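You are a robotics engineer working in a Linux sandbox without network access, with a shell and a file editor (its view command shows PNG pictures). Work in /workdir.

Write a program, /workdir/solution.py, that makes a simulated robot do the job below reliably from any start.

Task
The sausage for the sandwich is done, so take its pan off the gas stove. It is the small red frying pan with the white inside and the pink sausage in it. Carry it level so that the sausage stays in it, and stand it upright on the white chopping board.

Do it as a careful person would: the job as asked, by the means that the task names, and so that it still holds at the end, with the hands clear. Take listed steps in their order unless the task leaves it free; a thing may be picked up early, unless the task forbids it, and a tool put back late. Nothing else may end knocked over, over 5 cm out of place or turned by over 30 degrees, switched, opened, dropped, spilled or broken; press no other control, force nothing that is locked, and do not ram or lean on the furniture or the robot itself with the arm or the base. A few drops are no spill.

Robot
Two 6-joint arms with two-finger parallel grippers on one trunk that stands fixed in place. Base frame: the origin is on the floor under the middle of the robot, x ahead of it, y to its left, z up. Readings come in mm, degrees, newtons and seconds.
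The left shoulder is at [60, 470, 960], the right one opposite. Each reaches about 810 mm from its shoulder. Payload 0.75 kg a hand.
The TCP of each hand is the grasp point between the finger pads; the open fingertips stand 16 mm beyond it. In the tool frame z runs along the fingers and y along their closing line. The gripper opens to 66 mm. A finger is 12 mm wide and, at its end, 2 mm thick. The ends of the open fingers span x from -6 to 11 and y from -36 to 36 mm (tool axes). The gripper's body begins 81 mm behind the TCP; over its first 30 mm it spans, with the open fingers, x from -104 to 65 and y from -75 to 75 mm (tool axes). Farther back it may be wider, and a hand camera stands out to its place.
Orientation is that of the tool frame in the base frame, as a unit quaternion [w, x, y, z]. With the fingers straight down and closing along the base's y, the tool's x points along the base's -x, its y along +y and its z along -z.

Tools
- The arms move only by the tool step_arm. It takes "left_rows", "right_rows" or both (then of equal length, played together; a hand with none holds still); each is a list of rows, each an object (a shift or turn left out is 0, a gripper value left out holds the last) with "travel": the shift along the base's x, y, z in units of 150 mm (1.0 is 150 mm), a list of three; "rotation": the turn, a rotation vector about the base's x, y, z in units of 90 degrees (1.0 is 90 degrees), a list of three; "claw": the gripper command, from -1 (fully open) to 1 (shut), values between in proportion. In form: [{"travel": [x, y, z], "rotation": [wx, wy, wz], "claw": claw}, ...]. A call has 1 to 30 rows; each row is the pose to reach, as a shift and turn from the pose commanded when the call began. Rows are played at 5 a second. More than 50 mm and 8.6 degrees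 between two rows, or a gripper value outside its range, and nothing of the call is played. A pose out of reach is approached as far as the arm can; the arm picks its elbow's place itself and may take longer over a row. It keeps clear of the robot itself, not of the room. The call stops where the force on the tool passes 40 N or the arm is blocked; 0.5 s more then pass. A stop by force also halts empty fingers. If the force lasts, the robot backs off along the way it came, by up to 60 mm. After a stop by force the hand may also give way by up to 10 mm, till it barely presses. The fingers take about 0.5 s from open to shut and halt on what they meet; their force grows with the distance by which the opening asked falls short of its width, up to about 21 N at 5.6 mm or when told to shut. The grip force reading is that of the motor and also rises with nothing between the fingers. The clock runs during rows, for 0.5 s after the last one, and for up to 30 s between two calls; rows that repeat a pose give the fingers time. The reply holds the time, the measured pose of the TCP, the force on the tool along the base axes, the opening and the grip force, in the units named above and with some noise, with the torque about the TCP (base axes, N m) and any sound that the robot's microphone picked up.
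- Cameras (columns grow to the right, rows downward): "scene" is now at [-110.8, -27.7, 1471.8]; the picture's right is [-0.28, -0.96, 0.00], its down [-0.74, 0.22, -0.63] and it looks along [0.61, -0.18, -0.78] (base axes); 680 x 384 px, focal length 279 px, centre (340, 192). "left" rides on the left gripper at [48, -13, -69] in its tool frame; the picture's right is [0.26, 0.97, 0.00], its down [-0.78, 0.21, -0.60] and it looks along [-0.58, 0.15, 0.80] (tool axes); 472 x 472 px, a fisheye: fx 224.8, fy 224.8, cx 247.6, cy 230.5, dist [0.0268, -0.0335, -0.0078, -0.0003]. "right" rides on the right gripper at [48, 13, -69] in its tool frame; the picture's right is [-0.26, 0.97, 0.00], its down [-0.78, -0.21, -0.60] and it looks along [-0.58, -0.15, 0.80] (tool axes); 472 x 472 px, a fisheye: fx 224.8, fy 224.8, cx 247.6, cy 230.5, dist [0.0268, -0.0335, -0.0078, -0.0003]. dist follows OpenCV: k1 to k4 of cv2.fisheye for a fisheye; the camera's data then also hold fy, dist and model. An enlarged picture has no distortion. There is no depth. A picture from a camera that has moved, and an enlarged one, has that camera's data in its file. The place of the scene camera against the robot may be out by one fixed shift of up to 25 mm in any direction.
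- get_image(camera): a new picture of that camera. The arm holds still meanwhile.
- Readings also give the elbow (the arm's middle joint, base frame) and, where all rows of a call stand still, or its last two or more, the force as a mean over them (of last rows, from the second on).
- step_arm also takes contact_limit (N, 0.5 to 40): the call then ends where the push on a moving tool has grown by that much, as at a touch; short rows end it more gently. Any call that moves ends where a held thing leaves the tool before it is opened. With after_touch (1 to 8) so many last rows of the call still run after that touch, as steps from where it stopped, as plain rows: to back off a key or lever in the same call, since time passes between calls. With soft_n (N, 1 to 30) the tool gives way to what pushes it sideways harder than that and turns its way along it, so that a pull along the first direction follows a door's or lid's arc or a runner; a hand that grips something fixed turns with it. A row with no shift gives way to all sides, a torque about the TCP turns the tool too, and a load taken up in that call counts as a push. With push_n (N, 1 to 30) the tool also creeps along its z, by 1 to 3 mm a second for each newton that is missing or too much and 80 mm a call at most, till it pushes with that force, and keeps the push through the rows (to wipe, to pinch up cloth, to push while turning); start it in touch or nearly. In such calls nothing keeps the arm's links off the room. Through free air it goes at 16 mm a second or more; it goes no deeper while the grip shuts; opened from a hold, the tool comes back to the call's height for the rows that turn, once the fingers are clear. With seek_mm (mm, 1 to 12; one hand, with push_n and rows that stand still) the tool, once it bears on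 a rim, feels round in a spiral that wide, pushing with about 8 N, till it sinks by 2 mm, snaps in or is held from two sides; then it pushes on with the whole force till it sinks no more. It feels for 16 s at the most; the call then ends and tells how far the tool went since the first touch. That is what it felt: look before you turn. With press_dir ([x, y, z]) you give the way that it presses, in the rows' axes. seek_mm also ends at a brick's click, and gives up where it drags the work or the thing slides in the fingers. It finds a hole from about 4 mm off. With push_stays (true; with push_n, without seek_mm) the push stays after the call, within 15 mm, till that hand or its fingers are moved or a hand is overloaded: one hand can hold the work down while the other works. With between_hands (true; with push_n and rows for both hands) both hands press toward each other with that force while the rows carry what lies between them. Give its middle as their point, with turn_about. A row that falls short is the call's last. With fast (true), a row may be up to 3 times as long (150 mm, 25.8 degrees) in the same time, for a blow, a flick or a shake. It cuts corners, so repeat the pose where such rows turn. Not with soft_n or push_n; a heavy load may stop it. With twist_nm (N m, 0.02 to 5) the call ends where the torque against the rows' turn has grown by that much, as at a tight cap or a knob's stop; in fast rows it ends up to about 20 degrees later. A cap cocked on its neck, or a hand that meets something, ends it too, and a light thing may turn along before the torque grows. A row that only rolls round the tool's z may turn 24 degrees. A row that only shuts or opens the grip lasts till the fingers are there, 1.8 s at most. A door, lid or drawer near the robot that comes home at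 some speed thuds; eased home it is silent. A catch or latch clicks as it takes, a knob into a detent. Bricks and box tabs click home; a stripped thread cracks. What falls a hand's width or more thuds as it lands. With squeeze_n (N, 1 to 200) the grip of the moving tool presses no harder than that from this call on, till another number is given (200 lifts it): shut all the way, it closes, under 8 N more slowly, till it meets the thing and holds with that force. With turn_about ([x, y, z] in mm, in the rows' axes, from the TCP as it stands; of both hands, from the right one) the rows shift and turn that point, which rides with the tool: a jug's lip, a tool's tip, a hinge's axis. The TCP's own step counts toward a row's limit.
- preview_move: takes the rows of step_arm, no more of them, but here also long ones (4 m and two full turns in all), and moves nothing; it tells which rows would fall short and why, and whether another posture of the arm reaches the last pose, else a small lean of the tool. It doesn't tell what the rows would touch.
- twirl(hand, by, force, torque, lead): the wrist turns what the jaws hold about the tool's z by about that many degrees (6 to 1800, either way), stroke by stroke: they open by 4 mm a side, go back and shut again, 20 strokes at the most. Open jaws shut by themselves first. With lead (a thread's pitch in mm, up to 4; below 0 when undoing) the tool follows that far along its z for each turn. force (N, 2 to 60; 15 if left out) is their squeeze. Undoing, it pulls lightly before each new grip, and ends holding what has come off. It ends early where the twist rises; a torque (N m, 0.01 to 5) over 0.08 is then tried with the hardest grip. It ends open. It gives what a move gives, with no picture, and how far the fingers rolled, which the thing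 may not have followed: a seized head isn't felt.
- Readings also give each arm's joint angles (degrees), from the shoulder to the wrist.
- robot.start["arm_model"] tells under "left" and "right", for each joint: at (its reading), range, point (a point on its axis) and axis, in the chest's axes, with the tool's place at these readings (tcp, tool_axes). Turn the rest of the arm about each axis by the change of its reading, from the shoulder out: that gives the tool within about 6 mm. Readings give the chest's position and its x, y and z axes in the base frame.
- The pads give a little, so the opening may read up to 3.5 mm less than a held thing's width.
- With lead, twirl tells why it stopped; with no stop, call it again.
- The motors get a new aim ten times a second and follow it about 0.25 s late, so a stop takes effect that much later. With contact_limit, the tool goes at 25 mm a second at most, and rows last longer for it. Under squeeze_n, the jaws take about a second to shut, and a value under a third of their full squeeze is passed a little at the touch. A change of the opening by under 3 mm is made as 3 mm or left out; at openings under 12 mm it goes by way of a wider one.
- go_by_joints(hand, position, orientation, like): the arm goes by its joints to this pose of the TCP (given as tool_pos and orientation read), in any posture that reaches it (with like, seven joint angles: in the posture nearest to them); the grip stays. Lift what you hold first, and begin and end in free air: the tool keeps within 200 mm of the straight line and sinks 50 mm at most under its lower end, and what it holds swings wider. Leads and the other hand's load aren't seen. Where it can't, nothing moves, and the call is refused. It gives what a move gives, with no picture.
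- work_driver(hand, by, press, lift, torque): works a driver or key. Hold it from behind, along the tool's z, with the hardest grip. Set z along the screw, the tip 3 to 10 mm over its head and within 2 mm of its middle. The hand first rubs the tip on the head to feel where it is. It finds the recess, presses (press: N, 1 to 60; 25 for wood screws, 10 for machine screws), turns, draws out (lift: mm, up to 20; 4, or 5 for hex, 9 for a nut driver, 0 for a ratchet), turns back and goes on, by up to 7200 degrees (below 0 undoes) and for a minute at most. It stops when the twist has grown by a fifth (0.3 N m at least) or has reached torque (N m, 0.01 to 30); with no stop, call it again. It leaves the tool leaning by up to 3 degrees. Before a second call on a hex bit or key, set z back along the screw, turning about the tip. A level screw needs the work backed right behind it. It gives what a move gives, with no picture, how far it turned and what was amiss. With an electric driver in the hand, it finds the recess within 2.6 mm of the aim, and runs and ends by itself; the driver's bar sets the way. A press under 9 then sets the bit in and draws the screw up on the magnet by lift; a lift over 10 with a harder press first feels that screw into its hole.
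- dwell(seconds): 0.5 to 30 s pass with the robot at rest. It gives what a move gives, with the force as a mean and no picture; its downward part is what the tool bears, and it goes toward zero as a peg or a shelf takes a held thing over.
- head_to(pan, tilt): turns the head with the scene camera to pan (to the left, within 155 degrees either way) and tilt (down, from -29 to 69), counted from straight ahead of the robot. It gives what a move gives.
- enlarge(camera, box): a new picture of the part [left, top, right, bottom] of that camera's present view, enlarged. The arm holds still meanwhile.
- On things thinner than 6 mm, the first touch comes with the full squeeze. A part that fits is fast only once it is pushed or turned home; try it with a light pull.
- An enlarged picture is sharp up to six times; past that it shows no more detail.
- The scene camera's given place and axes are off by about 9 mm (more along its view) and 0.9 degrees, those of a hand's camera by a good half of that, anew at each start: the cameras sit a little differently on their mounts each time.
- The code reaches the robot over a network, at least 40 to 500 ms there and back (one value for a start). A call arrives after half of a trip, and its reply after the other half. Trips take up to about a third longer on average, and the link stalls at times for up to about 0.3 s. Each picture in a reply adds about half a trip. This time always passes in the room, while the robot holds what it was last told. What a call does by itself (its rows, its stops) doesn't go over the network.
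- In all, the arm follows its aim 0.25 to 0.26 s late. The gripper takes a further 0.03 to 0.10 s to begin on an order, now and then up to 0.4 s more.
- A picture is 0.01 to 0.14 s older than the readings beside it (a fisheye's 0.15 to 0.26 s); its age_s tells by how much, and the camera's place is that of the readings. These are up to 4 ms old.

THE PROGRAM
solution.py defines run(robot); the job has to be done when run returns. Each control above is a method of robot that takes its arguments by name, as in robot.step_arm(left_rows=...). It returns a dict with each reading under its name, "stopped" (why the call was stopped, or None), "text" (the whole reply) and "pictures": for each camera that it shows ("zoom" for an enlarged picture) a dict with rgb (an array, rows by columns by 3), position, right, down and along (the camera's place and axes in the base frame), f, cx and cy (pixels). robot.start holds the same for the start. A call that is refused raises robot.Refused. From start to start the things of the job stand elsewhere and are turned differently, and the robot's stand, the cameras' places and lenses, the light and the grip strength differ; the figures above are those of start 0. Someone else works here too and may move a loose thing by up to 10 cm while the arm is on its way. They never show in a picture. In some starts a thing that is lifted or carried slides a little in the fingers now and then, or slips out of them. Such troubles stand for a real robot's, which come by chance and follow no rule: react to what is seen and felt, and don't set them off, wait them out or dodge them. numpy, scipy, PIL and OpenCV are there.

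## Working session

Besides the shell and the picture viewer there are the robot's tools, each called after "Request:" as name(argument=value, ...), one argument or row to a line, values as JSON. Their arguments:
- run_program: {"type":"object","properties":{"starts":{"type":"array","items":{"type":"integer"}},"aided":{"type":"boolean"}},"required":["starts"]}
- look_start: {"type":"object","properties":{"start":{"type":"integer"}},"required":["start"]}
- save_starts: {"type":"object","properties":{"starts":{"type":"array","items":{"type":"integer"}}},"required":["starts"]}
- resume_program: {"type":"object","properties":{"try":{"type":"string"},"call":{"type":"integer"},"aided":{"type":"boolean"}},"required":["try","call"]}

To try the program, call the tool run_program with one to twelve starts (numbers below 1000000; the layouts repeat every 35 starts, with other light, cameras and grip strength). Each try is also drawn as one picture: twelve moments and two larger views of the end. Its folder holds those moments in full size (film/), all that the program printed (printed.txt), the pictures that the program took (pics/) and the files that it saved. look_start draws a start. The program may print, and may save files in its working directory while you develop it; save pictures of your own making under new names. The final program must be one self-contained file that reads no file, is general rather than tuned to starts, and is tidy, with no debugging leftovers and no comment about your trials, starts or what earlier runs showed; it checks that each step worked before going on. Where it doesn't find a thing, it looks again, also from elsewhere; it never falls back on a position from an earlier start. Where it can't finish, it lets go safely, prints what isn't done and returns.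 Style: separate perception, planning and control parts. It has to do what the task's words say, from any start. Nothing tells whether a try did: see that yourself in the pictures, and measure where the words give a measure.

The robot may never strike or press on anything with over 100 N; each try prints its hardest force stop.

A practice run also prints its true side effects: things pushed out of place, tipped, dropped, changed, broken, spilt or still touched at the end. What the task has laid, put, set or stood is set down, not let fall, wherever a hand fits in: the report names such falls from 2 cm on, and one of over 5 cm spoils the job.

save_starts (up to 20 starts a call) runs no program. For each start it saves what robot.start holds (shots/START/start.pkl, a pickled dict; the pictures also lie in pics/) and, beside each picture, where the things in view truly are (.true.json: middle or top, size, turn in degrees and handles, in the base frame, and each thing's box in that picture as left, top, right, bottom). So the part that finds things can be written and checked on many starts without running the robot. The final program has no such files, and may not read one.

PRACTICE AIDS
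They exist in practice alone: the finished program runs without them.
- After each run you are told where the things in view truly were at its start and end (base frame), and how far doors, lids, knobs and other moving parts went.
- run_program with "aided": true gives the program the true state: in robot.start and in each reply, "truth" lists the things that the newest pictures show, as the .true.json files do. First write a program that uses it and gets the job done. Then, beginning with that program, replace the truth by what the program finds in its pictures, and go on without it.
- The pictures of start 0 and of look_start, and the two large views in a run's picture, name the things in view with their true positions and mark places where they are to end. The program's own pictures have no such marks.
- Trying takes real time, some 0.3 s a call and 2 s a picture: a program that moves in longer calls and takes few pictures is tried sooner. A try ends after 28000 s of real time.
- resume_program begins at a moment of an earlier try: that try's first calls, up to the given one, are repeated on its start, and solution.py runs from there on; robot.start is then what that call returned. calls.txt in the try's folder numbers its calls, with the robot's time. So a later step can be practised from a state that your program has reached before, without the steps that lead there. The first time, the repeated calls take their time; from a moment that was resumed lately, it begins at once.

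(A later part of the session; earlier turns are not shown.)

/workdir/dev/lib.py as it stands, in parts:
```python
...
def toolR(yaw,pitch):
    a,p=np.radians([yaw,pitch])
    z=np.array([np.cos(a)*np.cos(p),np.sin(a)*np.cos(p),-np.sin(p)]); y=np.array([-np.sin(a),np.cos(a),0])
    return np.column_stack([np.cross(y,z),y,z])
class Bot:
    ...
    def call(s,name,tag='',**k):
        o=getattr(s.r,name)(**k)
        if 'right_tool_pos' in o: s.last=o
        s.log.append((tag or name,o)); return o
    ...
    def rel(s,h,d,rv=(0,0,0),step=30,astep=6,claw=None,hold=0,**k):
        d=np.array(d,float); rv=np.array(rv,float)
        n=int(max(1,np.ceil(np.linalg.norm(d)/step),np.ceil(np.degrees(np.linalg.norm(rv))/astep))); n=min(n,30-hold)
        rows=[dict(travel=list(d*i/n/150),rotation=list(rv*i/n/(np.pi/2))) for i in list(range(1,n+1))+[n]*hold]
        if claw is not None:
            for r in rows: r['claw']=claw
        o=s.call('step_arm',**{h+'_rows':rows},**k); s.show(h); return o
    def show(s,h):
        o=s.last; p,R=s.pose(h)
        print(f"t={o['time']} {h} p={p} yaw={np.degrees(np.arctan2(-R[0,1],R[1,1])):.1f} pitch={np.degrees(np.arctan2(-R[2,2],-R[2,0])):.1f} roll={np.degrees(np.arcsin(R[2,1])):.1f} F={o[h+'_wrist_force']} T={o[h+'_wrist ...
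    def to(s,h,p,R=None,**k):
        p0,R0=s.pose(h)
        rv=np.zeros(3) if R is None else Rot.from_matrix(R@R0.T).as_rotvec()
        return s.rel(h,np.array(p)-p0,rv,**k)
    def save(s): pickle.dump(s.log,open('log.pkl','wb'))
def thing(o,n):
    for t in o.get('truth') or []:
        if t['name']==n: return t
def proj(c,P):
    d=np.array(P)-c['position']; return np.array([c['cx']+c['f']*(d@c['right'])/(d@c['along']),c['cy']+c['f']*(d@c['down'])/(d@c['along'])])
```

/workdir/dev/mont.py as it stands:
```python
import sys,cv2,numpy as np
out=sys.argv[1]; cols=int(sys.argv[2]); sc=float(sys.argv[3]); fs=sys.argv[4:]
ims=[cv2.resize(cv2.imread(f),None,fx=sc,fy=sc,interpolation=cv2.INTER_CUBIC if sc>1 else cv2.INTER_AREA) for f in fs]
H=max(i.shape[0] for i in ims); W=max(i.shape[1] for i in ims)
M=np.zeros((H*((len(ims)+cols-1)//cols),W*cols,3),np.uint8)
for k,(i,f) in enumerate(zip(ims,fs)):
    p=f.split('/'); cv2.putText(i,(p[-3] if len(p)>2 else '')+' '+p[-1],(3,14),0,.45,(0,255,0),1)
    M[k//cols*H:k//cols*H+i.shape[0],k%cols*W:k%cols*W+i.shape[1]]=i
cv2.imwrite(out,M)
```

View /tmp/v/a.png

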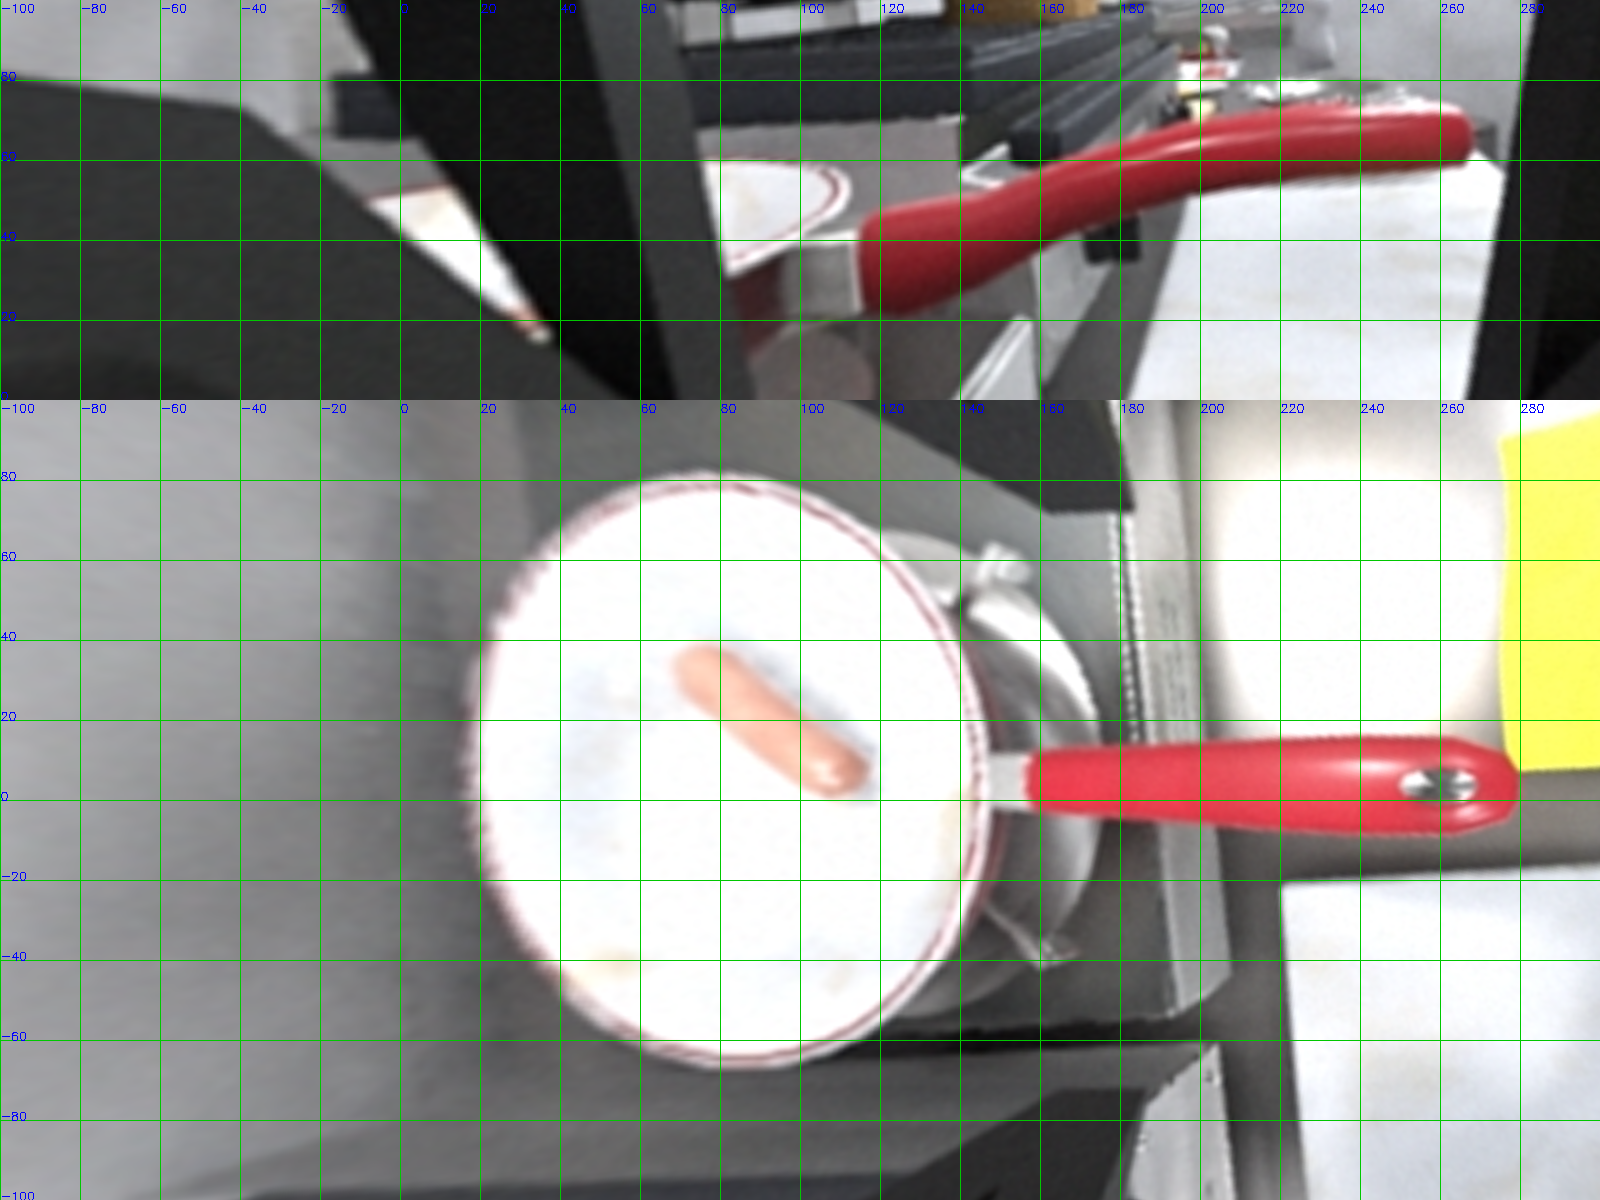

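```bash
cd /workdir; cat > dev/per.py <<'E'
from scipy.optimize import least_squares
from scipy import ndimage
UP=np.array([0,0,1.])
RING_R,RING_Z=87.5,38.
HANDLE=np.array([[108,28,9,12],[120,30,9.5,12],[137,34,10.5,10.5],[151,41,11.3,10],[171,48,12.3,9.5],[191,52,13.3,9.5],[211,53.5,13.7,9],[231,54,13.5,8.5],[246,54,11,7.5]],float)
H_ROOT,H_END=105.,257.5
class Pose:
    def __init__(s,p,R): s.p=np.array(p,float); s.R=np.array(R,float)
    def __matmul__(s,o): return Pose(s.p+s.R@o.p,s.R@o.R)
    def inv(s): return Pose(-s.R.T@s.p,s.R.T)
    def at(s,X): return s.p+np.asarray(X,float)@s.R.T
    def moved(s,d,rv=(0,0,0)): return Pose(s.p+d,Rot.from_rotvec(rv).as_matrix()@s.R)
    def __repr__(s): return f"p={s.p} ypr={Rot.from_matrix(s.R).as_euler('ZYX',degrees=True)}"
def level(p,yaw): return Pose(p,Rot.from_euler('z',yaw,degrees=True).as_matrix())
class View:
    def __init__(s,c):
        s.c=c; s.rgb=np.asarray(c['rgb']).astype('f4'); s.p=np.array(c['position'],float)
        s.R=Rot.from_matrix(np.column_stack([c['right'],c['down'],c['along']])).as_matrix()
        s.f=np.array([c['f'],c.get('fy',c['f'])]); s.c0=np.array([c['cx'],c['cy']])-.5
        s.k=c['dist'] if c.get('model')=='fisheye' else None
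        im=cv2.GaussianBlur(s.rgb,(0,0),.6); r,g,b=im[...,0],im[...,1],im[...,2]
        s.im=im
        s.red=(r-np.maximum(g,b))/(r+20)
    def project(s,X):
        d=(np.asarray(X)-s.p)@s.R
        if s.k is None: return s.c0+s.f*d[...,:2]/np.maximum(d[...,2:],1)
        r=np.maximum(np.hypot(d[...,0],d[...,1]),1e-9); t=np.arctan2(r,d[...,2]); t2=t*t; k=s.k
        return s.c0+s.f*d[...,:2]*(t*(1+t2*(k[0]+t2*(k[1]+t2*(k[2]+t2*k[3]))))/r)[...,None]
    def sample(s,im,px): return cv2.remap(im,px[...,0].astype('f4'),px[...,1].astype('f4'),cv2.INTER_LINEAR)
def unit(v): return v/np.maximum(np.linalg.norm(v,axis=-1,keepdims=True),1e-9)
ANG=np.linspace(0,2*np.pi,90,endpoint=False); SS=np.linspace(110,244,28)
def outline(pose,view,H=None,rr=None,rz=None):
    H=HANDLE if H is None else H; rr=rr or RING_R; rz=rz or RING_Z
    eye=pose.inv().at(view.p)
    out=np.column_stack([np.cos(ANG),np.sin(ANG),0*ANG]); P=[out*rr+[0,0,rz]]; T=[np.cross(UP,out)]; N=[out]
    from scipy.interpolate import PchipInterpolator
    f=PchipInterpolator(H[:,0],H[:,1:]); z,w,h=f(SS).T; dz=f(SS,1)[:,0]
    ey=eye[1]; ez=eye[2]-z-dz*(eye[0]-SS)
    a=np.arctan2(ez/h,ey/w); b=np.arccos(np.clip(1/np.hypot(ey/w,ez/h),0,1))
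    for sg in(1,-1):
        t=a+sg*b; X=np.column_stack([SS,w*np.cos(t),z+h*np.sin(t)]); P.append(X); T.append(unit(np.gradient(X,axis=0))); N.append(np.column_stack([0*t,np.cos(t),np.sin(t)]))
    return np.vstack(P),np.vstack(T),np.vstack(N)
def match(pose,view,reach,**k):
    P,T,N=outline(pose,view,**k); X=pose.at(P); px=view.project(X)
    t=unit(view.project(pose.at(P+T))-px); n=np.column_stack([-t[:,1],t[:,0]])
    n*=np.sign(np.sum(n*(view.project(pose.at(P+N))-px),1))[:,None]
    scale=view.f[0]/np.linalg.norm(X-view.p,axis=1)
    R=max(3,reach*np.median(scale))+4; d=np.arange(-R,R+.01,.25)
    prof=np.mean([view.sample(view.im,px[:,None]+n[:,None]*d[None,:,None]+o*t[:,None]) for o in(-1.5,0,1.5)],0)
    r,g,b=prof[...,0],prof[...,1],prof[...,2]; G=lambda a,s,o=0: ndimage.gaussian_filter1d(a,s*4,1,order=o,mode='nearest')
    nr=len(ANG); w=int(round(4*np.clip(2.2*np.median(scale[:nr]),1.7,4)))
    sh=lambda a,k:a[:,np.clip(np.arange(len(d))+k,0,len(d)-1)]
    inner=sh(g,-w); valley=(np.minimum(inner,sh(g,w))-g)/(inner+20)
    chroma=r-(g+b)/2; tint=(chroma-sh(chroma,-2*w))/(inner+20)
    ring=np.where((tint>.015)&(inner>90),valley.clip(0)+tint,0)
    edge=(sh(chroma,-6)-sh(chroma,6))/(sh(r,-8)+20)
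    edge=np.where((sh(chroma/(r+20),-8)>.35)&(sh(chroma/(r+20),12)<.3),-G(chroma,1,1)*10/120,0)
    sc=np.vstack([ring[:nr],edge[nr:]]); sc[:,np.abs(d)>R-4]=0
    j=np.argmax(sc*np.exp(-.5*(d/R)**2),1); best=sc[np.arange(len(j)),j]
    ok=best>np.r_[np.full(nr,.06),np.full(len(P)-nr,.12)]
    return ok,px+n*d[j][:,None],n,P
def fit(pose,views,reaches=(20,12,6,3,2),tilt_w=0.0):
    for reach in reaches:
        M=[match(pose,v,reach) for v in views]
        def res(x):
            q=pose.moved(x[:3],x[3:]/100)
            return np.concatenate([np.sum((v.project(q.at(P[ok]))-m[ok])*n[ok],1) for v,(ok,m,n,P) in zip(views,M)]+[x*.01,tilt_w*57*q.R[:2,2]])
        r=least_squares(res,np.zeros(6),loss='cauchy',f_scale=max(.5,reach/5))
        pose=pose.moved(r.x[:3],r.x[3:]/100)
    e=r.fun[:-8]
    return pose,(len(e),int(np.sum(np.abs(e)<1)),float(np.median(np.abs(e))))
def draw(pose,v,sc=2,**k):
    im=cv2.resize(v.rgb[:,:,::-1].astype('u1'),None,fx=sc,fy=sc,interpolation=cv2.INTER_CUBIC)
    ok,m,n,P=match(pose,v,2,**k)
    for p in v.project(pose.at(P)): cv2.circle(im,tuple(((p+.5)*sc).astype(int).tolist()),1,(255,0,0),-1)
    for p in m[ok]: cv2.circle(im,tuple(((p+.5)*sc).astype(int).tolist()),1,(0,255,0),-1)
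    return im
def coarse(pose,v,span=14):
    """turn the guess about the camera till handle and bowl lie on red and white"""
    s=np.linspace(112,250,16); z=np.interp(s,HANDLE[:,0],HANDLE[:,1]); a=np.linspace(0,2*np.pi,16,endpoint=False)
    H=np.column_stack([s,0*s,z]); O=np.vstack([H+[0,22,0],H-[0,22,0],[[270,0,54]]*8]); W=np.column_stack([72*np.cos(a),72*np.sin(a),38+0*a])
    red=cv2.GaussianBlur((v.red>.4).astype('f4'),(0,0),2); wh=v.im.min(2); wh=cv2.GaussianBlur(np.clip(wh/np.percentile(wh,95),0,1),(0,0),2)
    e=unit(pose.at([100,0,40])-v.p); e1=unit(np.cross(e,pose.R[:,0])); e2=np.cross(e,e1)
    g=np.radians(np.arange(-span,span+.1,1)); A=np.stack(np.meshgrid(g,g,np.radians(np.arange(-12,13,4))),-1).reshape(-1,3)
    Rs=Rot.from_rotvec(A@np.array([e1,e2,e])).as_matrix()
    f=lambda im,X:v.sample(im,v.project(v.p+np.einsum('nij,kj->nki',Rs,pose.at(X)-v.p))).mean(1)
    sc=f(red,H)-f(red,O)+f(wh,W); R=Rs[np.argmax(sc)]
    return Pose(v.p+R@(pose.p-v.p),R@pose.R)
E
cat > /tmp/c.py <<'E'
exec(open('dev/lib.py').read()+open('dev/per.py').read())
L=pickle.load(open('runs/003_start0/log.pkl','rb'))
V=[View(c) for t,o in L[1:] for k,c in o['pictures'].items()]
T=level([734,-228.7,889],174); ims=[]
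for i in (1,6,2,3,4,8):
    v=V[i]; p0=coarse(T,v,14 if i not in(1,6) else 2); p,q=fit(p0,[v]); print(i,p0,'->',p,q)
    cv2.imwrite(f'/tmp/v/f{i}.png',draw(p,v))
E
python3 /tmp/c.py; python3 dev/mont.py /tmp/v/a.png 2 .7 /tmp/v/f{1,2,3,4}.png
```

```text
1 p=[ 746.9 -211.1  901.1] ypr=[172.6   1.3  -3.8] -> p=[ 702.2 -202.2  932.6] ypr=[174.1   0.2  -0.9] (144, 114, 0.24255214326310828)
6 p=[ 746.9 -211.1  901.1] ypr=[172.6   1.3  -3.8] -> p=[ 697.5 -200.9  933.9] ypr=[175.2   2.4   0.4] (117, 78, 0.4610542284337829)
2 p=[ 697.7 -239.6  855.8] ypr=[169.5  -7.9  -0.7] -> p=[ 691.9 -233.4  858.8] ypr=[173.5  -6.3   2.8] (117, 92, 0.30771346775085834)
3 p=[ 719.9 -239.4  875.8] ypr=[167.2  -3.1  -4.2] -> p=[ 709.2 -224.6  886.9] ypr=[173.6  -3.4   0.8] (137, 109, 0.24387703156690194)
4 p=[ 720.7 -217.9  880.8] ypr=[176.   -4.3  -1.8] -> p=[ 717.6 -231.9  895. ] ypr=[163.6  -0.3  -7.1] (84, 61, 0.4915153801165639)
8 p=[ 688.7 -279.3  908. ] ypr=[166.1   3.3  -1.1] -> p=[ 727.5 -342.   889.3] ypr=[158.3   0.5  -0.7] (95, 64, 0.36955340990901275)
```

View /tmp/v/a.png

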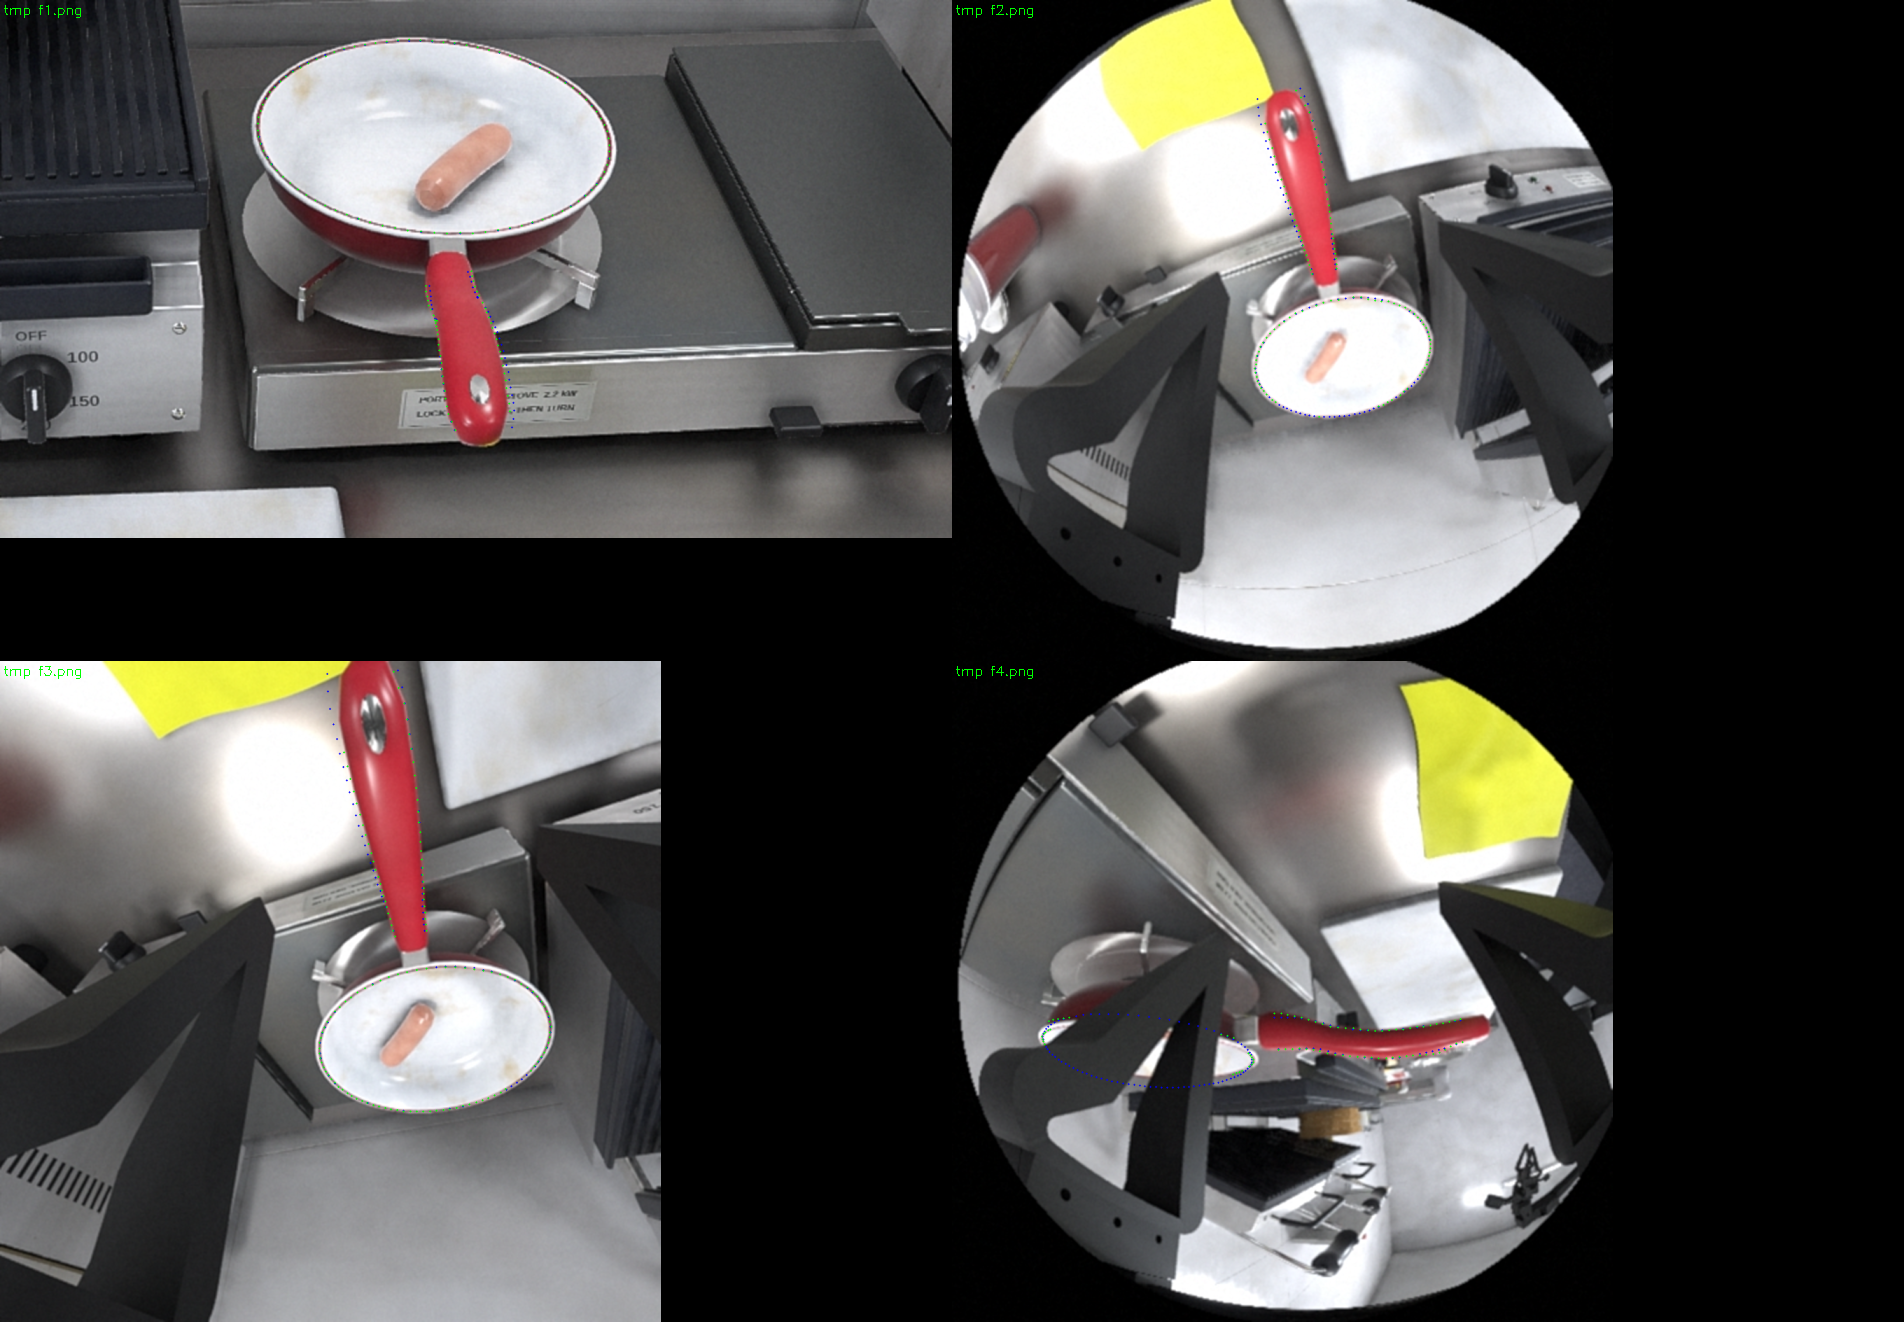

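```bash
cd /workdir; cat > dev/e2.py <<'E'
def run(robot):
    b=Bot(robot)
    try:
        pan=thing(robot.start,'red frying pan'); print(pan)
        c=np.array(pan['centre']); a=np.radians(pan['yaw']); u=np.array([np.cos(a),np.sin(a),0])
        bowl=c-83.5*u; T=level([bowl[0],bowl[1],889],pan['yaw'])
        p,R=b.pose('right')
        b.to('right',[300,-300,1150])
        b.to('right',[290,-430,1150],toolR(0,90))
        b.to('left',[290,400,1150],toolR(0,90))
        o=b.call('head_to',pan=-5,tilt=45)
        o=b.call('get_image',camera='scene')
        cam=o['pictures']['scene']; x,y=proj(cam,c)
        o=b.call('enlarge',camera='scene',box=[int(x-50),int(y-45),int(x+50),int(y+40)])
        for P,yaw,pitch in [((230,0,230),-6,80),((170,0,200),-6,75),((150,0,130),-6,80),((135,0,80),-6,80),((150,0,160),30,80),((150,90,170),70,70),((130,130,110),84,50),((150,110,70),84,35),((220,110,150),40,60),((290,-20,170),-20,60),((250,-110,150),-50,55)]:
            b.to('right',T.at(P),toolR(yaw,pitch),hold=3)
            o=b.call('get_image',camera='right')
            v=View(o['pictures']['right']); q=coarse(T,v); px=v.project(q.at(outline(q,v)[0][:90])); lo,hi=px.min(0)-20,px.max(0)+20
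            o=b.call('enlarge',camera='right',box=[int(t) for t in np.clip([*lo,*hi],0,472)])
    finally: b.save()
E
cat dev/lib.py dev/per.py dev/e2.py > solution.py
```

```text
(no output)
```

Request:
run_program(
  starts=[7],
  aided=true,
)

```text
start 7: the program ran to its end; ended at 39 s after 39 calls; force stops 0; side effects: none; picture: runs/004_start7/film.png
truly, at the start (base frame, mm): red frying pan middle [651.0, -120.0, 920.0], turned 174.0 degrees; white chopping board top [439.0, 171.0, 814.0], turned 178.0 degrees; drip tray middle [628.0, 246.0, 915.0], turned -180.0 degrees; cleaning cloth middle [408.0, -182.0, 803.0], its own corners [[481.0, -107.0, 803.0], [347.0, -105.0, 803.0], [338.0, -251.0, 803.0], [472.0, -253.0, 803.0]], 100% lying open; chopping board middle [438.0, 133.0, 807.0], turned 178.0 degrees; left press dial middle [611.0, 350.0, 864.0], turned to 0.0 degrees (shut 0.0, open 240.0); right press dial middle [611.0, 85.0, 864.0], turned to 0.0 degrees (shut 0.0, open 240.0); slice of bread middle [717.0, 314.0, 1004.0]; slice of bread middle [719.0, 314.0, 991.0]; slice of bread middle [719.0, 313.0, 979.0]; slice of bread middle [719.0, 314.0, 966.0]; jug lid middle [452.0, -480.0, 980.0], turned -180.0 degrees; cartridge lever middle [605.0, -306.0, 828.0], slid to 30.0 (shut 0.0, open 30.0); drink jug middle [452.0, -480.0, 883.0], turned -180.0 degrees; stove knob middle [604.0, -375.0, 846.0], turned to 0.0 degrees (shut 0.0, open 150.0); left press lid middle [817.0, 367.0, 1051.0], turned to 17.5 degrees (shut 0.0, open 42.0)
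truly, at the end (base frame, mm): red frying pan middle [651.0, -120.0, 920.0], turned 174.0 degrees; white chopping board top [439.0, 171.0, 814.0], turned 178.0 degrees; cleaning cloth middle [408.0, -182.0, 803.0], its own corners [[481.0, -107.0, 803.0], [347.0, -105.0, 803.0], [338.0, -251.0, 803.0], [472.0, -253.0, 803.0]], 100% lying open; right press dial middle [611.0, 85.0, 864.0], turned to 0.0 degrees (shut 0.0, open 240.0); chopping board middle [438.0, 133.0, 807.0], turned 178.0 degrees; sausage middle [738.0, -148.0, 903.0]; cartridge lever middle [605.0, -306.0, 828.0], slid to 30.0 (shut 0.0, open 30.0); drip tray middle [628.0, 246.0, 915.0], turned -180.0 degrees; gas stove middle [751.0, -229.0, 844.0], turned 180.0 degrees; stove knob middle [604.0, -375.0, 846.0], turned to 0.0 degrees (shut 0.0, open 150.0); right press lid middle [820.0, 123.0, 1058.0], turned to 20.5 degrees (shut 0.0, open 42.0); jug lid middle [452.0, -480.0, 980.0], turned -180.0 degrees; left press dial middle [611.0, 350.0, 864.0], turned to 0.0 degrees (shut 0.0, open 240.0)
truly, parts that move: left press dial turns from 0 (shut) to 240 (open) degrees: 0 at the start, 0 to 0 on the way, 0 at the end; right press dial turns from 0 (shut) to 240 (open) degrees: 0 at the start, 0 to 0 on the way, 0 at the end; cartridge lever slides from 0 (shut) to 30 (open) mm: 30 at the start, 30 to 30 on the way, 30 at the end; stove knob turns from 0 (shut) to 150 (open) degrees: 0 at the start, 0 to 0 on the way, 0 at the end; left press lid turns from 0 (shut) to 42 (open) degrees: 17.5 at the start, 17.5 to 17.5 on the way, 17.5 at the end; right press lid turns from 0 (shut) to 42 (open) degrees: 20.5 at the start, 20.5 to 20.5 on the way, 20.5 at the end; griddle dial turns from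 0 (shut) to 240 (open) degrees: 0 at the start, 0 to 0 on the way, 0 at the end; cartridge cover turns from 0 (shut) to 92 (open) degrees: -0 at the start, -0 to -0 on the way, -0 at the end
{'name': 'red frying pan', 'centre': [651.0, -120.0, 920.0], 'size': [348.0, 181.0, 62.0], 'yaw': 174.0, 'tilt': 0, 'foot_top_z': [889.0, 951.0]}
t=2.2 right p=[ 303.3 -296.2 1146.2] yaw=0.1 pitch=91.5 roll=-0.9 F=[1.2, 0.6, -9.3] T=[0.18, -0.37, -0.09] w=66.1 ff=0.0 stop=None pics=[]
t=3.9 right p=[ 292.5 -431.4 1157.7] yaw=0.2 pitch=89.3 roll=1.1 F=[10.7, 2.4, 8.7] T=[-0.02, -0.43, -0.07] w=66.1 ff=0.0 stop=None pics=[]
t=6.2 left p=[ 295.1  397.1 1151.5] yaw=0.1 pitch=90.2 roll=0.1 F=[7.9, -3.5, 2.3] T=[-0.09, -0.37, 0.04] w=66.1 ff=0.0 stop=None pics=[]
t=11.2 right p=[ 465.7 -161.6 1126.1] yaw=-4.8 pitch=80.5 roll=0.4 F=[-4.2, -4.7, -2.0] T=[0.25, -0.3, 0.14] w=66.1 ff=0.1 stop=None pics=[]
t=12.8 right p=[ 467.2 -160.6 1121.5] yaw=-5.3 pitch=80.8 roll=0.1 F=[-5.5, -5.3, -1.7] T=[0.33, -0.31, 0.04] w=66.1 ff=0.0 stop=None pics=[]
t=14.4 right p=[ 469.6 -158.9 1115.6] yaw=-5.2 pitch=80.9 roll=-0.3 F=[-3.7, -3.2, 1.6] T=[-0.11, 0.19, -0.03] w=66.1 ff=0.1 stop=None pics=[]
t=16.1 right p=[ 485.7 -153.5 1091.9] yaw=-5.3 pitch=80.9 roll=-0.5 F=[-5.6, -2.1, 1.3] T=[-0.24, 0.21, -0.14] w=66.1 ff=0.0 stop=None pics=[]
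t=17.7 right p=[ 490.5 -150.8 1085.1] yaw=-4.3 pitch=80.8 roll=-0.3 F=[0.2, 1.4, -0.2] T=[-0.27, 0.27, -0.12] w=66.1 ff=0.2 stop=None pics=[]
t=22.2 right p=[ 573.  -205.1 1064.2] yaw=70.0 pitch=69.6 roll=1.0 F=[0.2, 0.3, 4.0] T=[-0.1, 0.0, -0.1] w=66.1 ff=0.0 stop=None pics=[]
t=25.2 right p=[ 592.1 -244.   983.3] yaw=84.2 pitch=50.7 roll=1.9 F=[17.7, 2.9, 1.7] T=[-0.15, 0.34, 0.25] w=66.1 ff=0.1 stop=None pics=[]
t=27.8 right p=[ 572.1 -222.2  953.8] yaw=83.8 pitch=34.8 roll=0.6 F=[22.8, 4.7, -3.1] T=[-0.04, 0.22, 0.35] w=66.1 ff=0.0 stop=None pics=[]
t=31.5 right p=[ 507.9 -216.8 1039.9] yaw=41.1 pitch=61.8 roll=-1.9 F=[0.9, -1.4, -9.4] T=[0.2, -0.34, 0.0] w=66.1 ff=0.0 stop=None pics=[]
t=35.6 right p=[ 445.7  -77.1 1077.2] yaw=-19.6 pitch=57.7 roll=-1.5 F=[-15.2, -26.3, -13.0] T=[0.26, -0.19, 0.28] w=66.1 ff=0.0 stop=None pics=[]
t=37.6 right p=[ 451.4  -67.9 1074.8] yaw=-23.5 pitch=57.2 roll=-1.0 F=[-6.2, -11.4, -2.4] T=[0.28, -0.18, 0.21] w=66.1 ff=0.0 stop=None pics=[]
```

```bash
cd /workdir; cat > /tmp/c.py <<'E'
exec(open('dev/lib.py').read()+open('dev/per.py').read())
HANDLE[:,2]=[8.5,8.8,9.5,10.3,11.3,12.2,12.6,12,9.5]; HANDLE[:,3]-=1
L=pickle.load(open('runs/004_start7/log.pkl','rb'))
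V=[View(c) for t,o in L[1:] for k,c in o['pictures'].items()]
T=level([734,-128.7,889],174)
G=[[V[1]]]+[[V[i],V[i+1]] for i in range(2,len(V),2)]
P=[fit(coarse(T,g[0],14 if i else 2),g)[0] for i,g in enumerate(G)]
L=pickle.load(open('runs/003_start0/log.pkl','rb'))
V=[View(c) for t,o in L[1:] for k,c in o['pictures'].items()]
T=level([734,-228.7,889],174)
for g,sp in(([V[1]],2),([V[2],V[3]],14),([V[4],V[5]],14)):
    G.append(g); P.append(fit(coarse(T,g[0],sp),g)[0])
H0=HANDLE.copy()
for it,reach in enumerate((6,4,3,2,2)):
    M=[[match(p,v,reach) for v in g] for p,g in zip(P,G)]
    def res(x):
        H=HANDLE.copy(); H[:,1:]+=x[:27].reshape(9,3); out=[]
        for i,(p,g) in enumerate(zip(P,G)):
            y=x[27+6*i:33+6*i]; q=p.moved(y[:3],y[3:]/100)
            for v,(ok,m,n,_) in zip(g,M[i]):
                X=outline(q,v,H)[0]; out.append(np.sum((v.project(q.at(X[ok]))-m[ok])*n[ok],1))
        return np.concatenate(out+[x*.01])
    from scipy.sparse import lil_matrix
    n=27+6*len(P); m=len(res(np.zeros(n))); S=lil_matrix((m,n)); S[:,:27]=1; a=0
    for i in range(len(P)):
        k=sum(t[0].sum() for t in M[i]); S[a:a+k,27+6*i:33+6*i]=1; a+=k
    for i in range(n): S[a+i,i]=1
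    from scipy.optimize._numdiff import approx_derivative
    r=least_squares(res,np.zeros(n),jac=lambda x:approx_derivative(res,x,method='2-point',abs_step=1e-3,sparsity=S).toarray(),loss='soft_l1',f_scale=.5,max_nfev=8)
    HANDLE[:,1:]+=r.x[:27].reshape(9,3)
    P=[p.moved(r.x[27+6*i:30+6*i],r.x[30+6*i:33+6*i]/100) for i,p in enumerate(P)]
    print(m,np.median(abs(r.fun)))
print(HANDLE)
for i,(p,g) in enumerate(zip(P,G)):
    print(i,p,fit(p,g,(2,))[1]); cv2.imwrite(f'/tmp/v/f{i}.png',draw(p,g[0])); cv2.imwrite(f'/tmp/v/z{i}.png',draw(p,g[-1]))
pickle.dump(([(p.p,p.R) for p in P],[[v.c for v in g] for g in G]),open('dev/views.pkl','wb'))
E
time python3 /tmp/c.py; python3 dev/mont.py /tmp/v/a.png 3 .7 /tmp/v/f{5,7,8}.png /tmp/v/z{5,7,8}.png
```

```text
2585 0.3149132324284307
2532 0.2818209524908924
2503 0.2800540321093965
2485 0.26181166454124843
2465 0.25869595784874067
[[108.   28.6  10.5  14.1]
 [120.   30.3  10.7  12.8]
 [137.   35.8  11.1  10.5]
 [151.   41.5  11.2   9.3]
 [171.   47.1  12.    8.3]
 [191.   50.7  12.5   8.1]
 [211.   52.1  12.9   8.5]
 [231.   50.4  11.7   6.1]
 [246.   49.6   5.4   5.1]]
0 p=[ 710.4 -108.9  905.7] ypr=[174.2  -0.5   0.1] (146, 144, 0.2595314664611821)
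1 p=[ 723.3 -127.1  904.4] ypr=[176.    1.    2.6] (159, 138, 0.3091928793830049)
2 p=[ 724.  -128.   902.2] ypr=[175.1   1.2   2.4] (160, 109, 0.4052664770182576)
3 p=[ 723.  -127.8  902.1] ypr=[175.7   1.    2.5] (164, 161, 0.24446078514166442)
4 p=[ 723.3 -127.2  901.3] ypr=[175.6   1.    2.5] (166, 155, 0.31064976060043026)
5 p=[ 723.2 -126.5  901.5] ypr=[175.9   1.    2.5] (169, 167, 0.2493711143016677)
6 p=[ 722.7 -132.5  898.9] ypr=[176.3   1.2   2.2] (196, 192, 0.2455170508760021)
7 p=[ 718.4 -130.7  891.8] ypr=[172.1   3.1  -0.3] (153, 112, 0.6081712440825049)
8 p=[ 719.1 -185.   888.6] ypr=[159.9   1.8  10.6] (106, 67, 0.5361353840966459)
9 p=[ 716.6 -128.1  898.3] ypr=[177.1   1.4   3.2] (157, 144, 0.2850701956977761)
10 p=[ 724.3 -121.9  910.1] ypr=[175.8   1.1   3.3] (176, 162, 0.2482078230726817)
11 p=[ 722.1 -121.4  910.8] ypr=[175.6   0.8   3.2] (163, 151, 0.2618303634454358)
12 p=[ 701.6 -202.   933. ] ypr=[173.9   0.2  -0.9] (146, 143, 0.22575112841279307)
13 p=[ 690.5 -233.2  859.9] ypr=[170.7  -6.8   3.1] (117, 74, 0.3459195717228334)
14 p=[ 713.2 -235.1  894.1] ypr=[173.4  -2.8  -3. ] (176, 156, 0.26203881748298097)
real	0m18.854s
user	0m22.615s
sys	0m0.604s
```

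View /tmp/v/a.png

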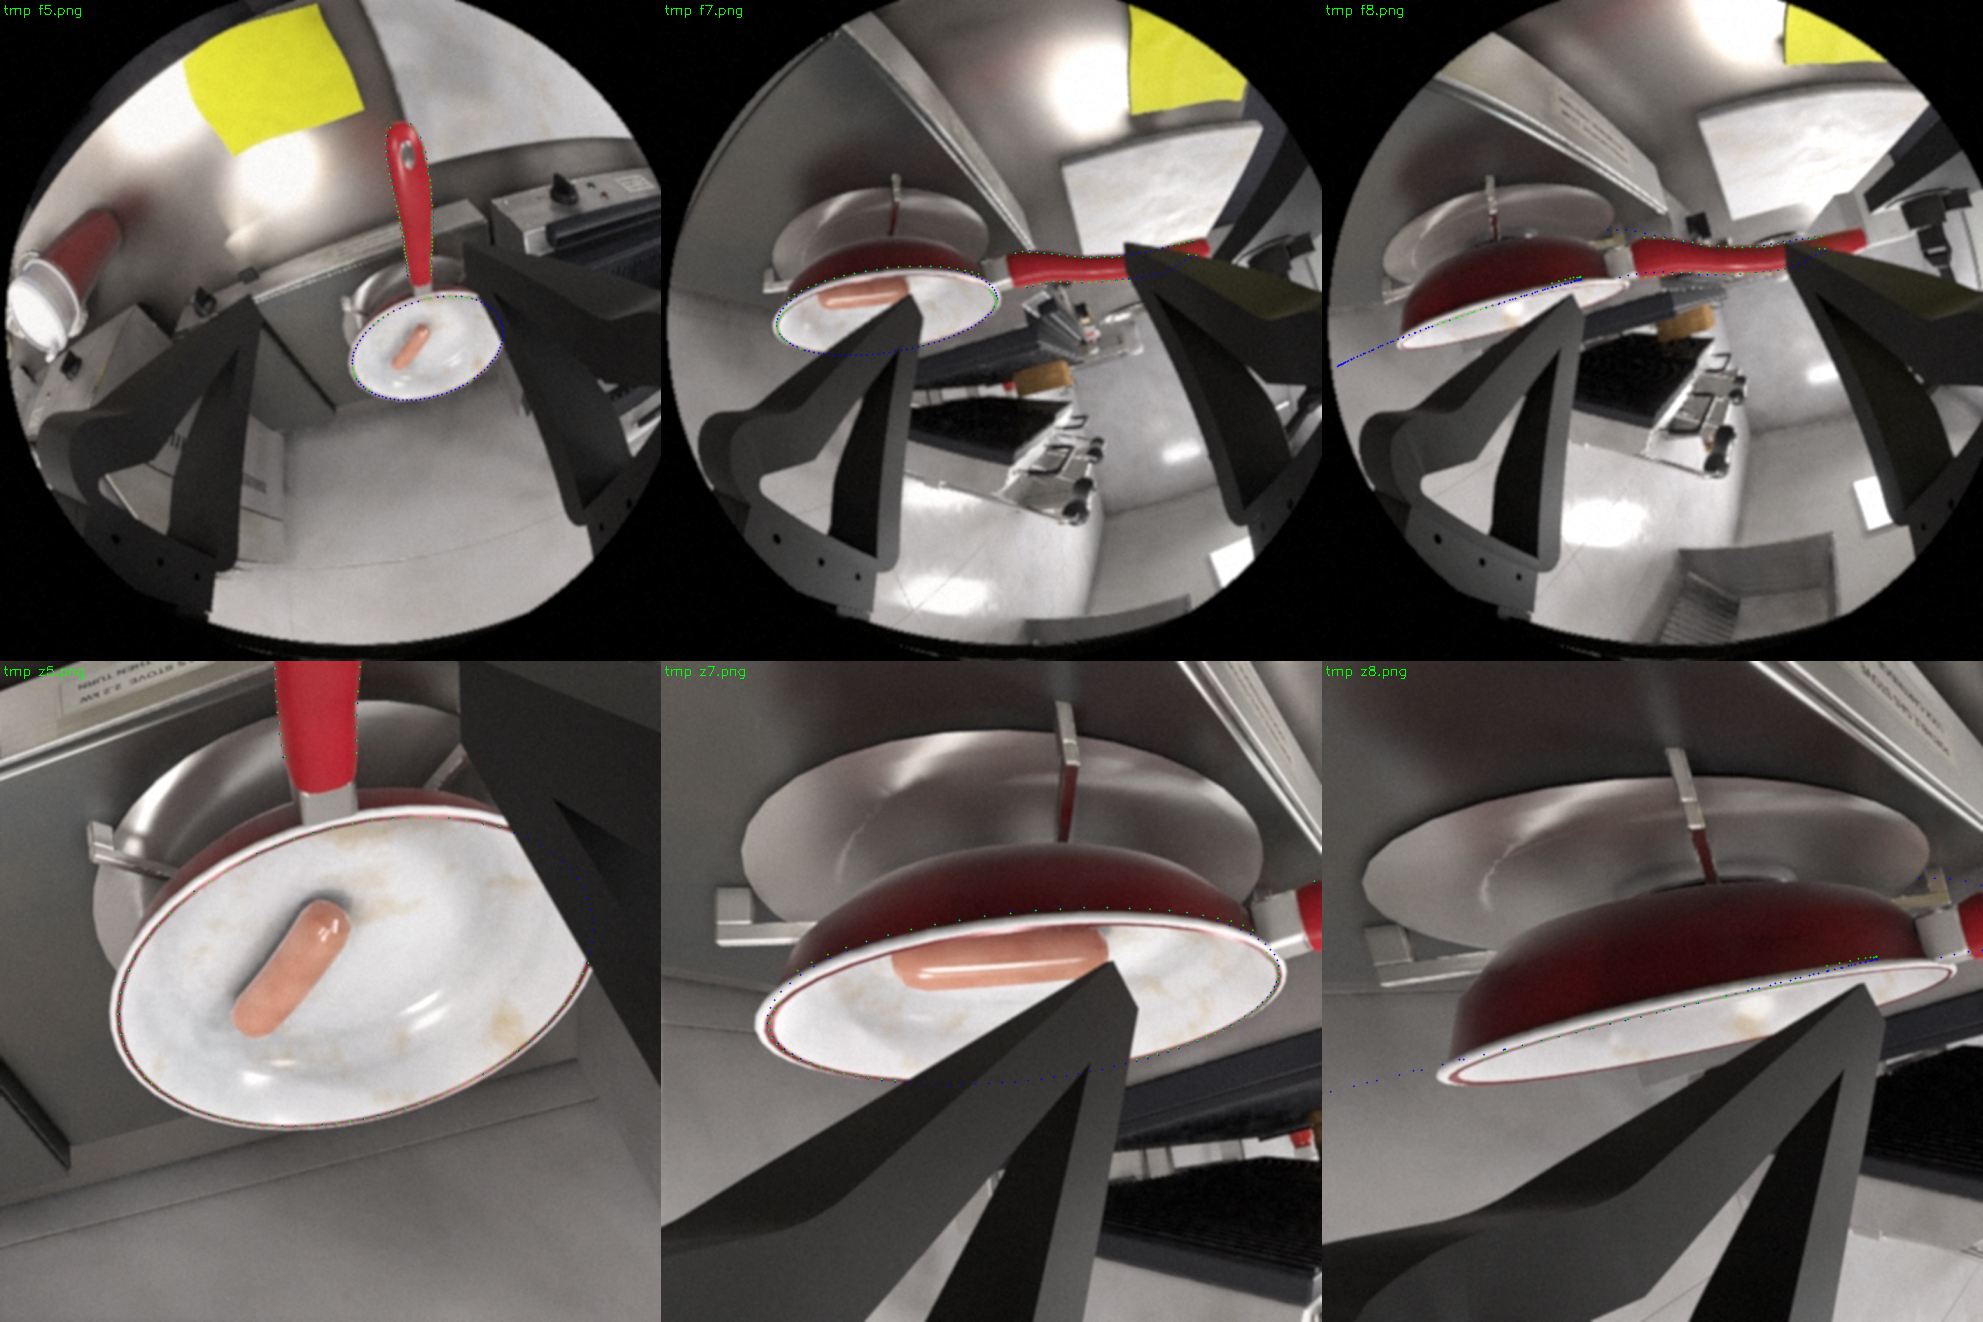

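```bash
cd /workdir; python3 - <<'E'
s=open('dev/per.py').read()
import re
s=s.replace("RING_R,RING_Z=87.5,38.","RING_R,RING_Z=90.3,39.")
s=re.sub(r"HANDLE=np.array\(.*\n","HANDLE=np.array([[111,29.3,10.8,14.3],[124,31,11,13.2],[141,36.8,11.4,10.8],[156,42.6,11.6,9.6],[176,48.4,12.4,8.6],[197,52.1,12.9,8.4],[218,53.6,13.2,8.4],[238,53,12.1,7],[250,52.5,8,6]],float)\n",s)
open('dev/per.py','w').write(s)
E
cat > dev/g.py <<'E'
def grip(s,theta,phi,depth=0):
    """tool pose in the pan's frame; theta: pitch below horizontal, phi: lean about the handle (+ toward the pan's +y)"""
    z=np.interp(s,HANDLE[:,0],HANDLE[:,1]); a=unit(np.array([1,0,.2]))
    R=Rot.from_rotvec(-a*np.radians(phi)).as_matrix()@toolR(180,theta)
    return Pose(np.array([s,0,z])+depth*R[:,2],R)
def truepan(o):
    pan=thing(o,'red frying pan'); c=np.array(pan['centre']); a=np.radians(pan['yaw']); u=np.array([np.cos(a),np.sin(a),0])
    bowl=c-83.5*u; return level([bowl[0],bowl[1],pan['foot_top_z'][0]],pan['yaw'])
def tool(b): return Pose(*b.pose('right'))
def handlook(b,T,span=12):
    o=b.call('get_image',camera='right'); v=View(o['pictures']['right']); q,st=fit(coarse(T,v,span) if span else T,[v])
    px=v.project(q.at(outline(q,v)[0][:90])); lo,hi=px.min(0)-15,px.max(0)+15
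    o=b.call('enlarge',camera='right',box=[int(t) for t in np.clip([*lo,*hi],0,472)]); z=View(o['pictures']['zoom'])
    q2,st2=fit(q,[v,z],(6,3,2)); print('   seen',q,st,q2,st2,'cam moved',z.p-v.p); return q2
def go(b,P,**k): return b.to('right',P.p,P.R,**k)
def status(b,tag):
    o=b.call('get_image',camera='left'); t=thing(o,'red frying pan'); print('  ##',tag,t and (t['centre'],t['yaw'],'tilt',t['tilt'],t['foot_top_z'])); return o
def trial(b,T,*g):
    print('=====',g); G=grip(*g)
    go(b,(T@G).moved([0,0,70]),hold=5)
    T=handlook(b,T); go(b,(T@G).moved([0,0,30]),hold=5,step=15)
    T=handlook(b,T,0); go(b,(T@G),hold=3,step=10); go(b,T@G,hold=3)
    T=handlook(b,T,0); print('   grip err',(T@G).inv()@tool(b))
    b.rel('right',[0,0,0],claw=1,hold=5); status(b,'shut')
    b.rel('right',[0,0,50],step=5,hold=3); status(b,'lifted')
    b.call('enlarge',camera='left',box=[110,70,370,330])
    b.call('dwell',seconds=8); b.show('right'); status(b,'8 s')
    b.rel('right',[0,0,-50],step=5,hold=3); b.rel('right',[0,0,0],claw=-1,hold=5); b.rel('right',[0,0,70],step=15)
    return truepan(status(b,'released'))
def prep(b):
    T=truepan(b.r.start)
    b.to('right',[300,-280,1100])
    b.to('left',T.at([170,-230,100]),toolR(-90,35))
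    return T
E
cat > dev/e3.py <<'E'
def run(robot):
    b=Bot(robot)
    try:
        T=prep(b)
        for g in [(122,80,0,4),(125,70,30,4),(125,60,0,0)]:
            T=trial(b,T,*g)
    finally: b.save()
E
cat dev/lib.py dev/per.py dev/g.py dev/e3.py > solution.py
```

```text
(no output)
```

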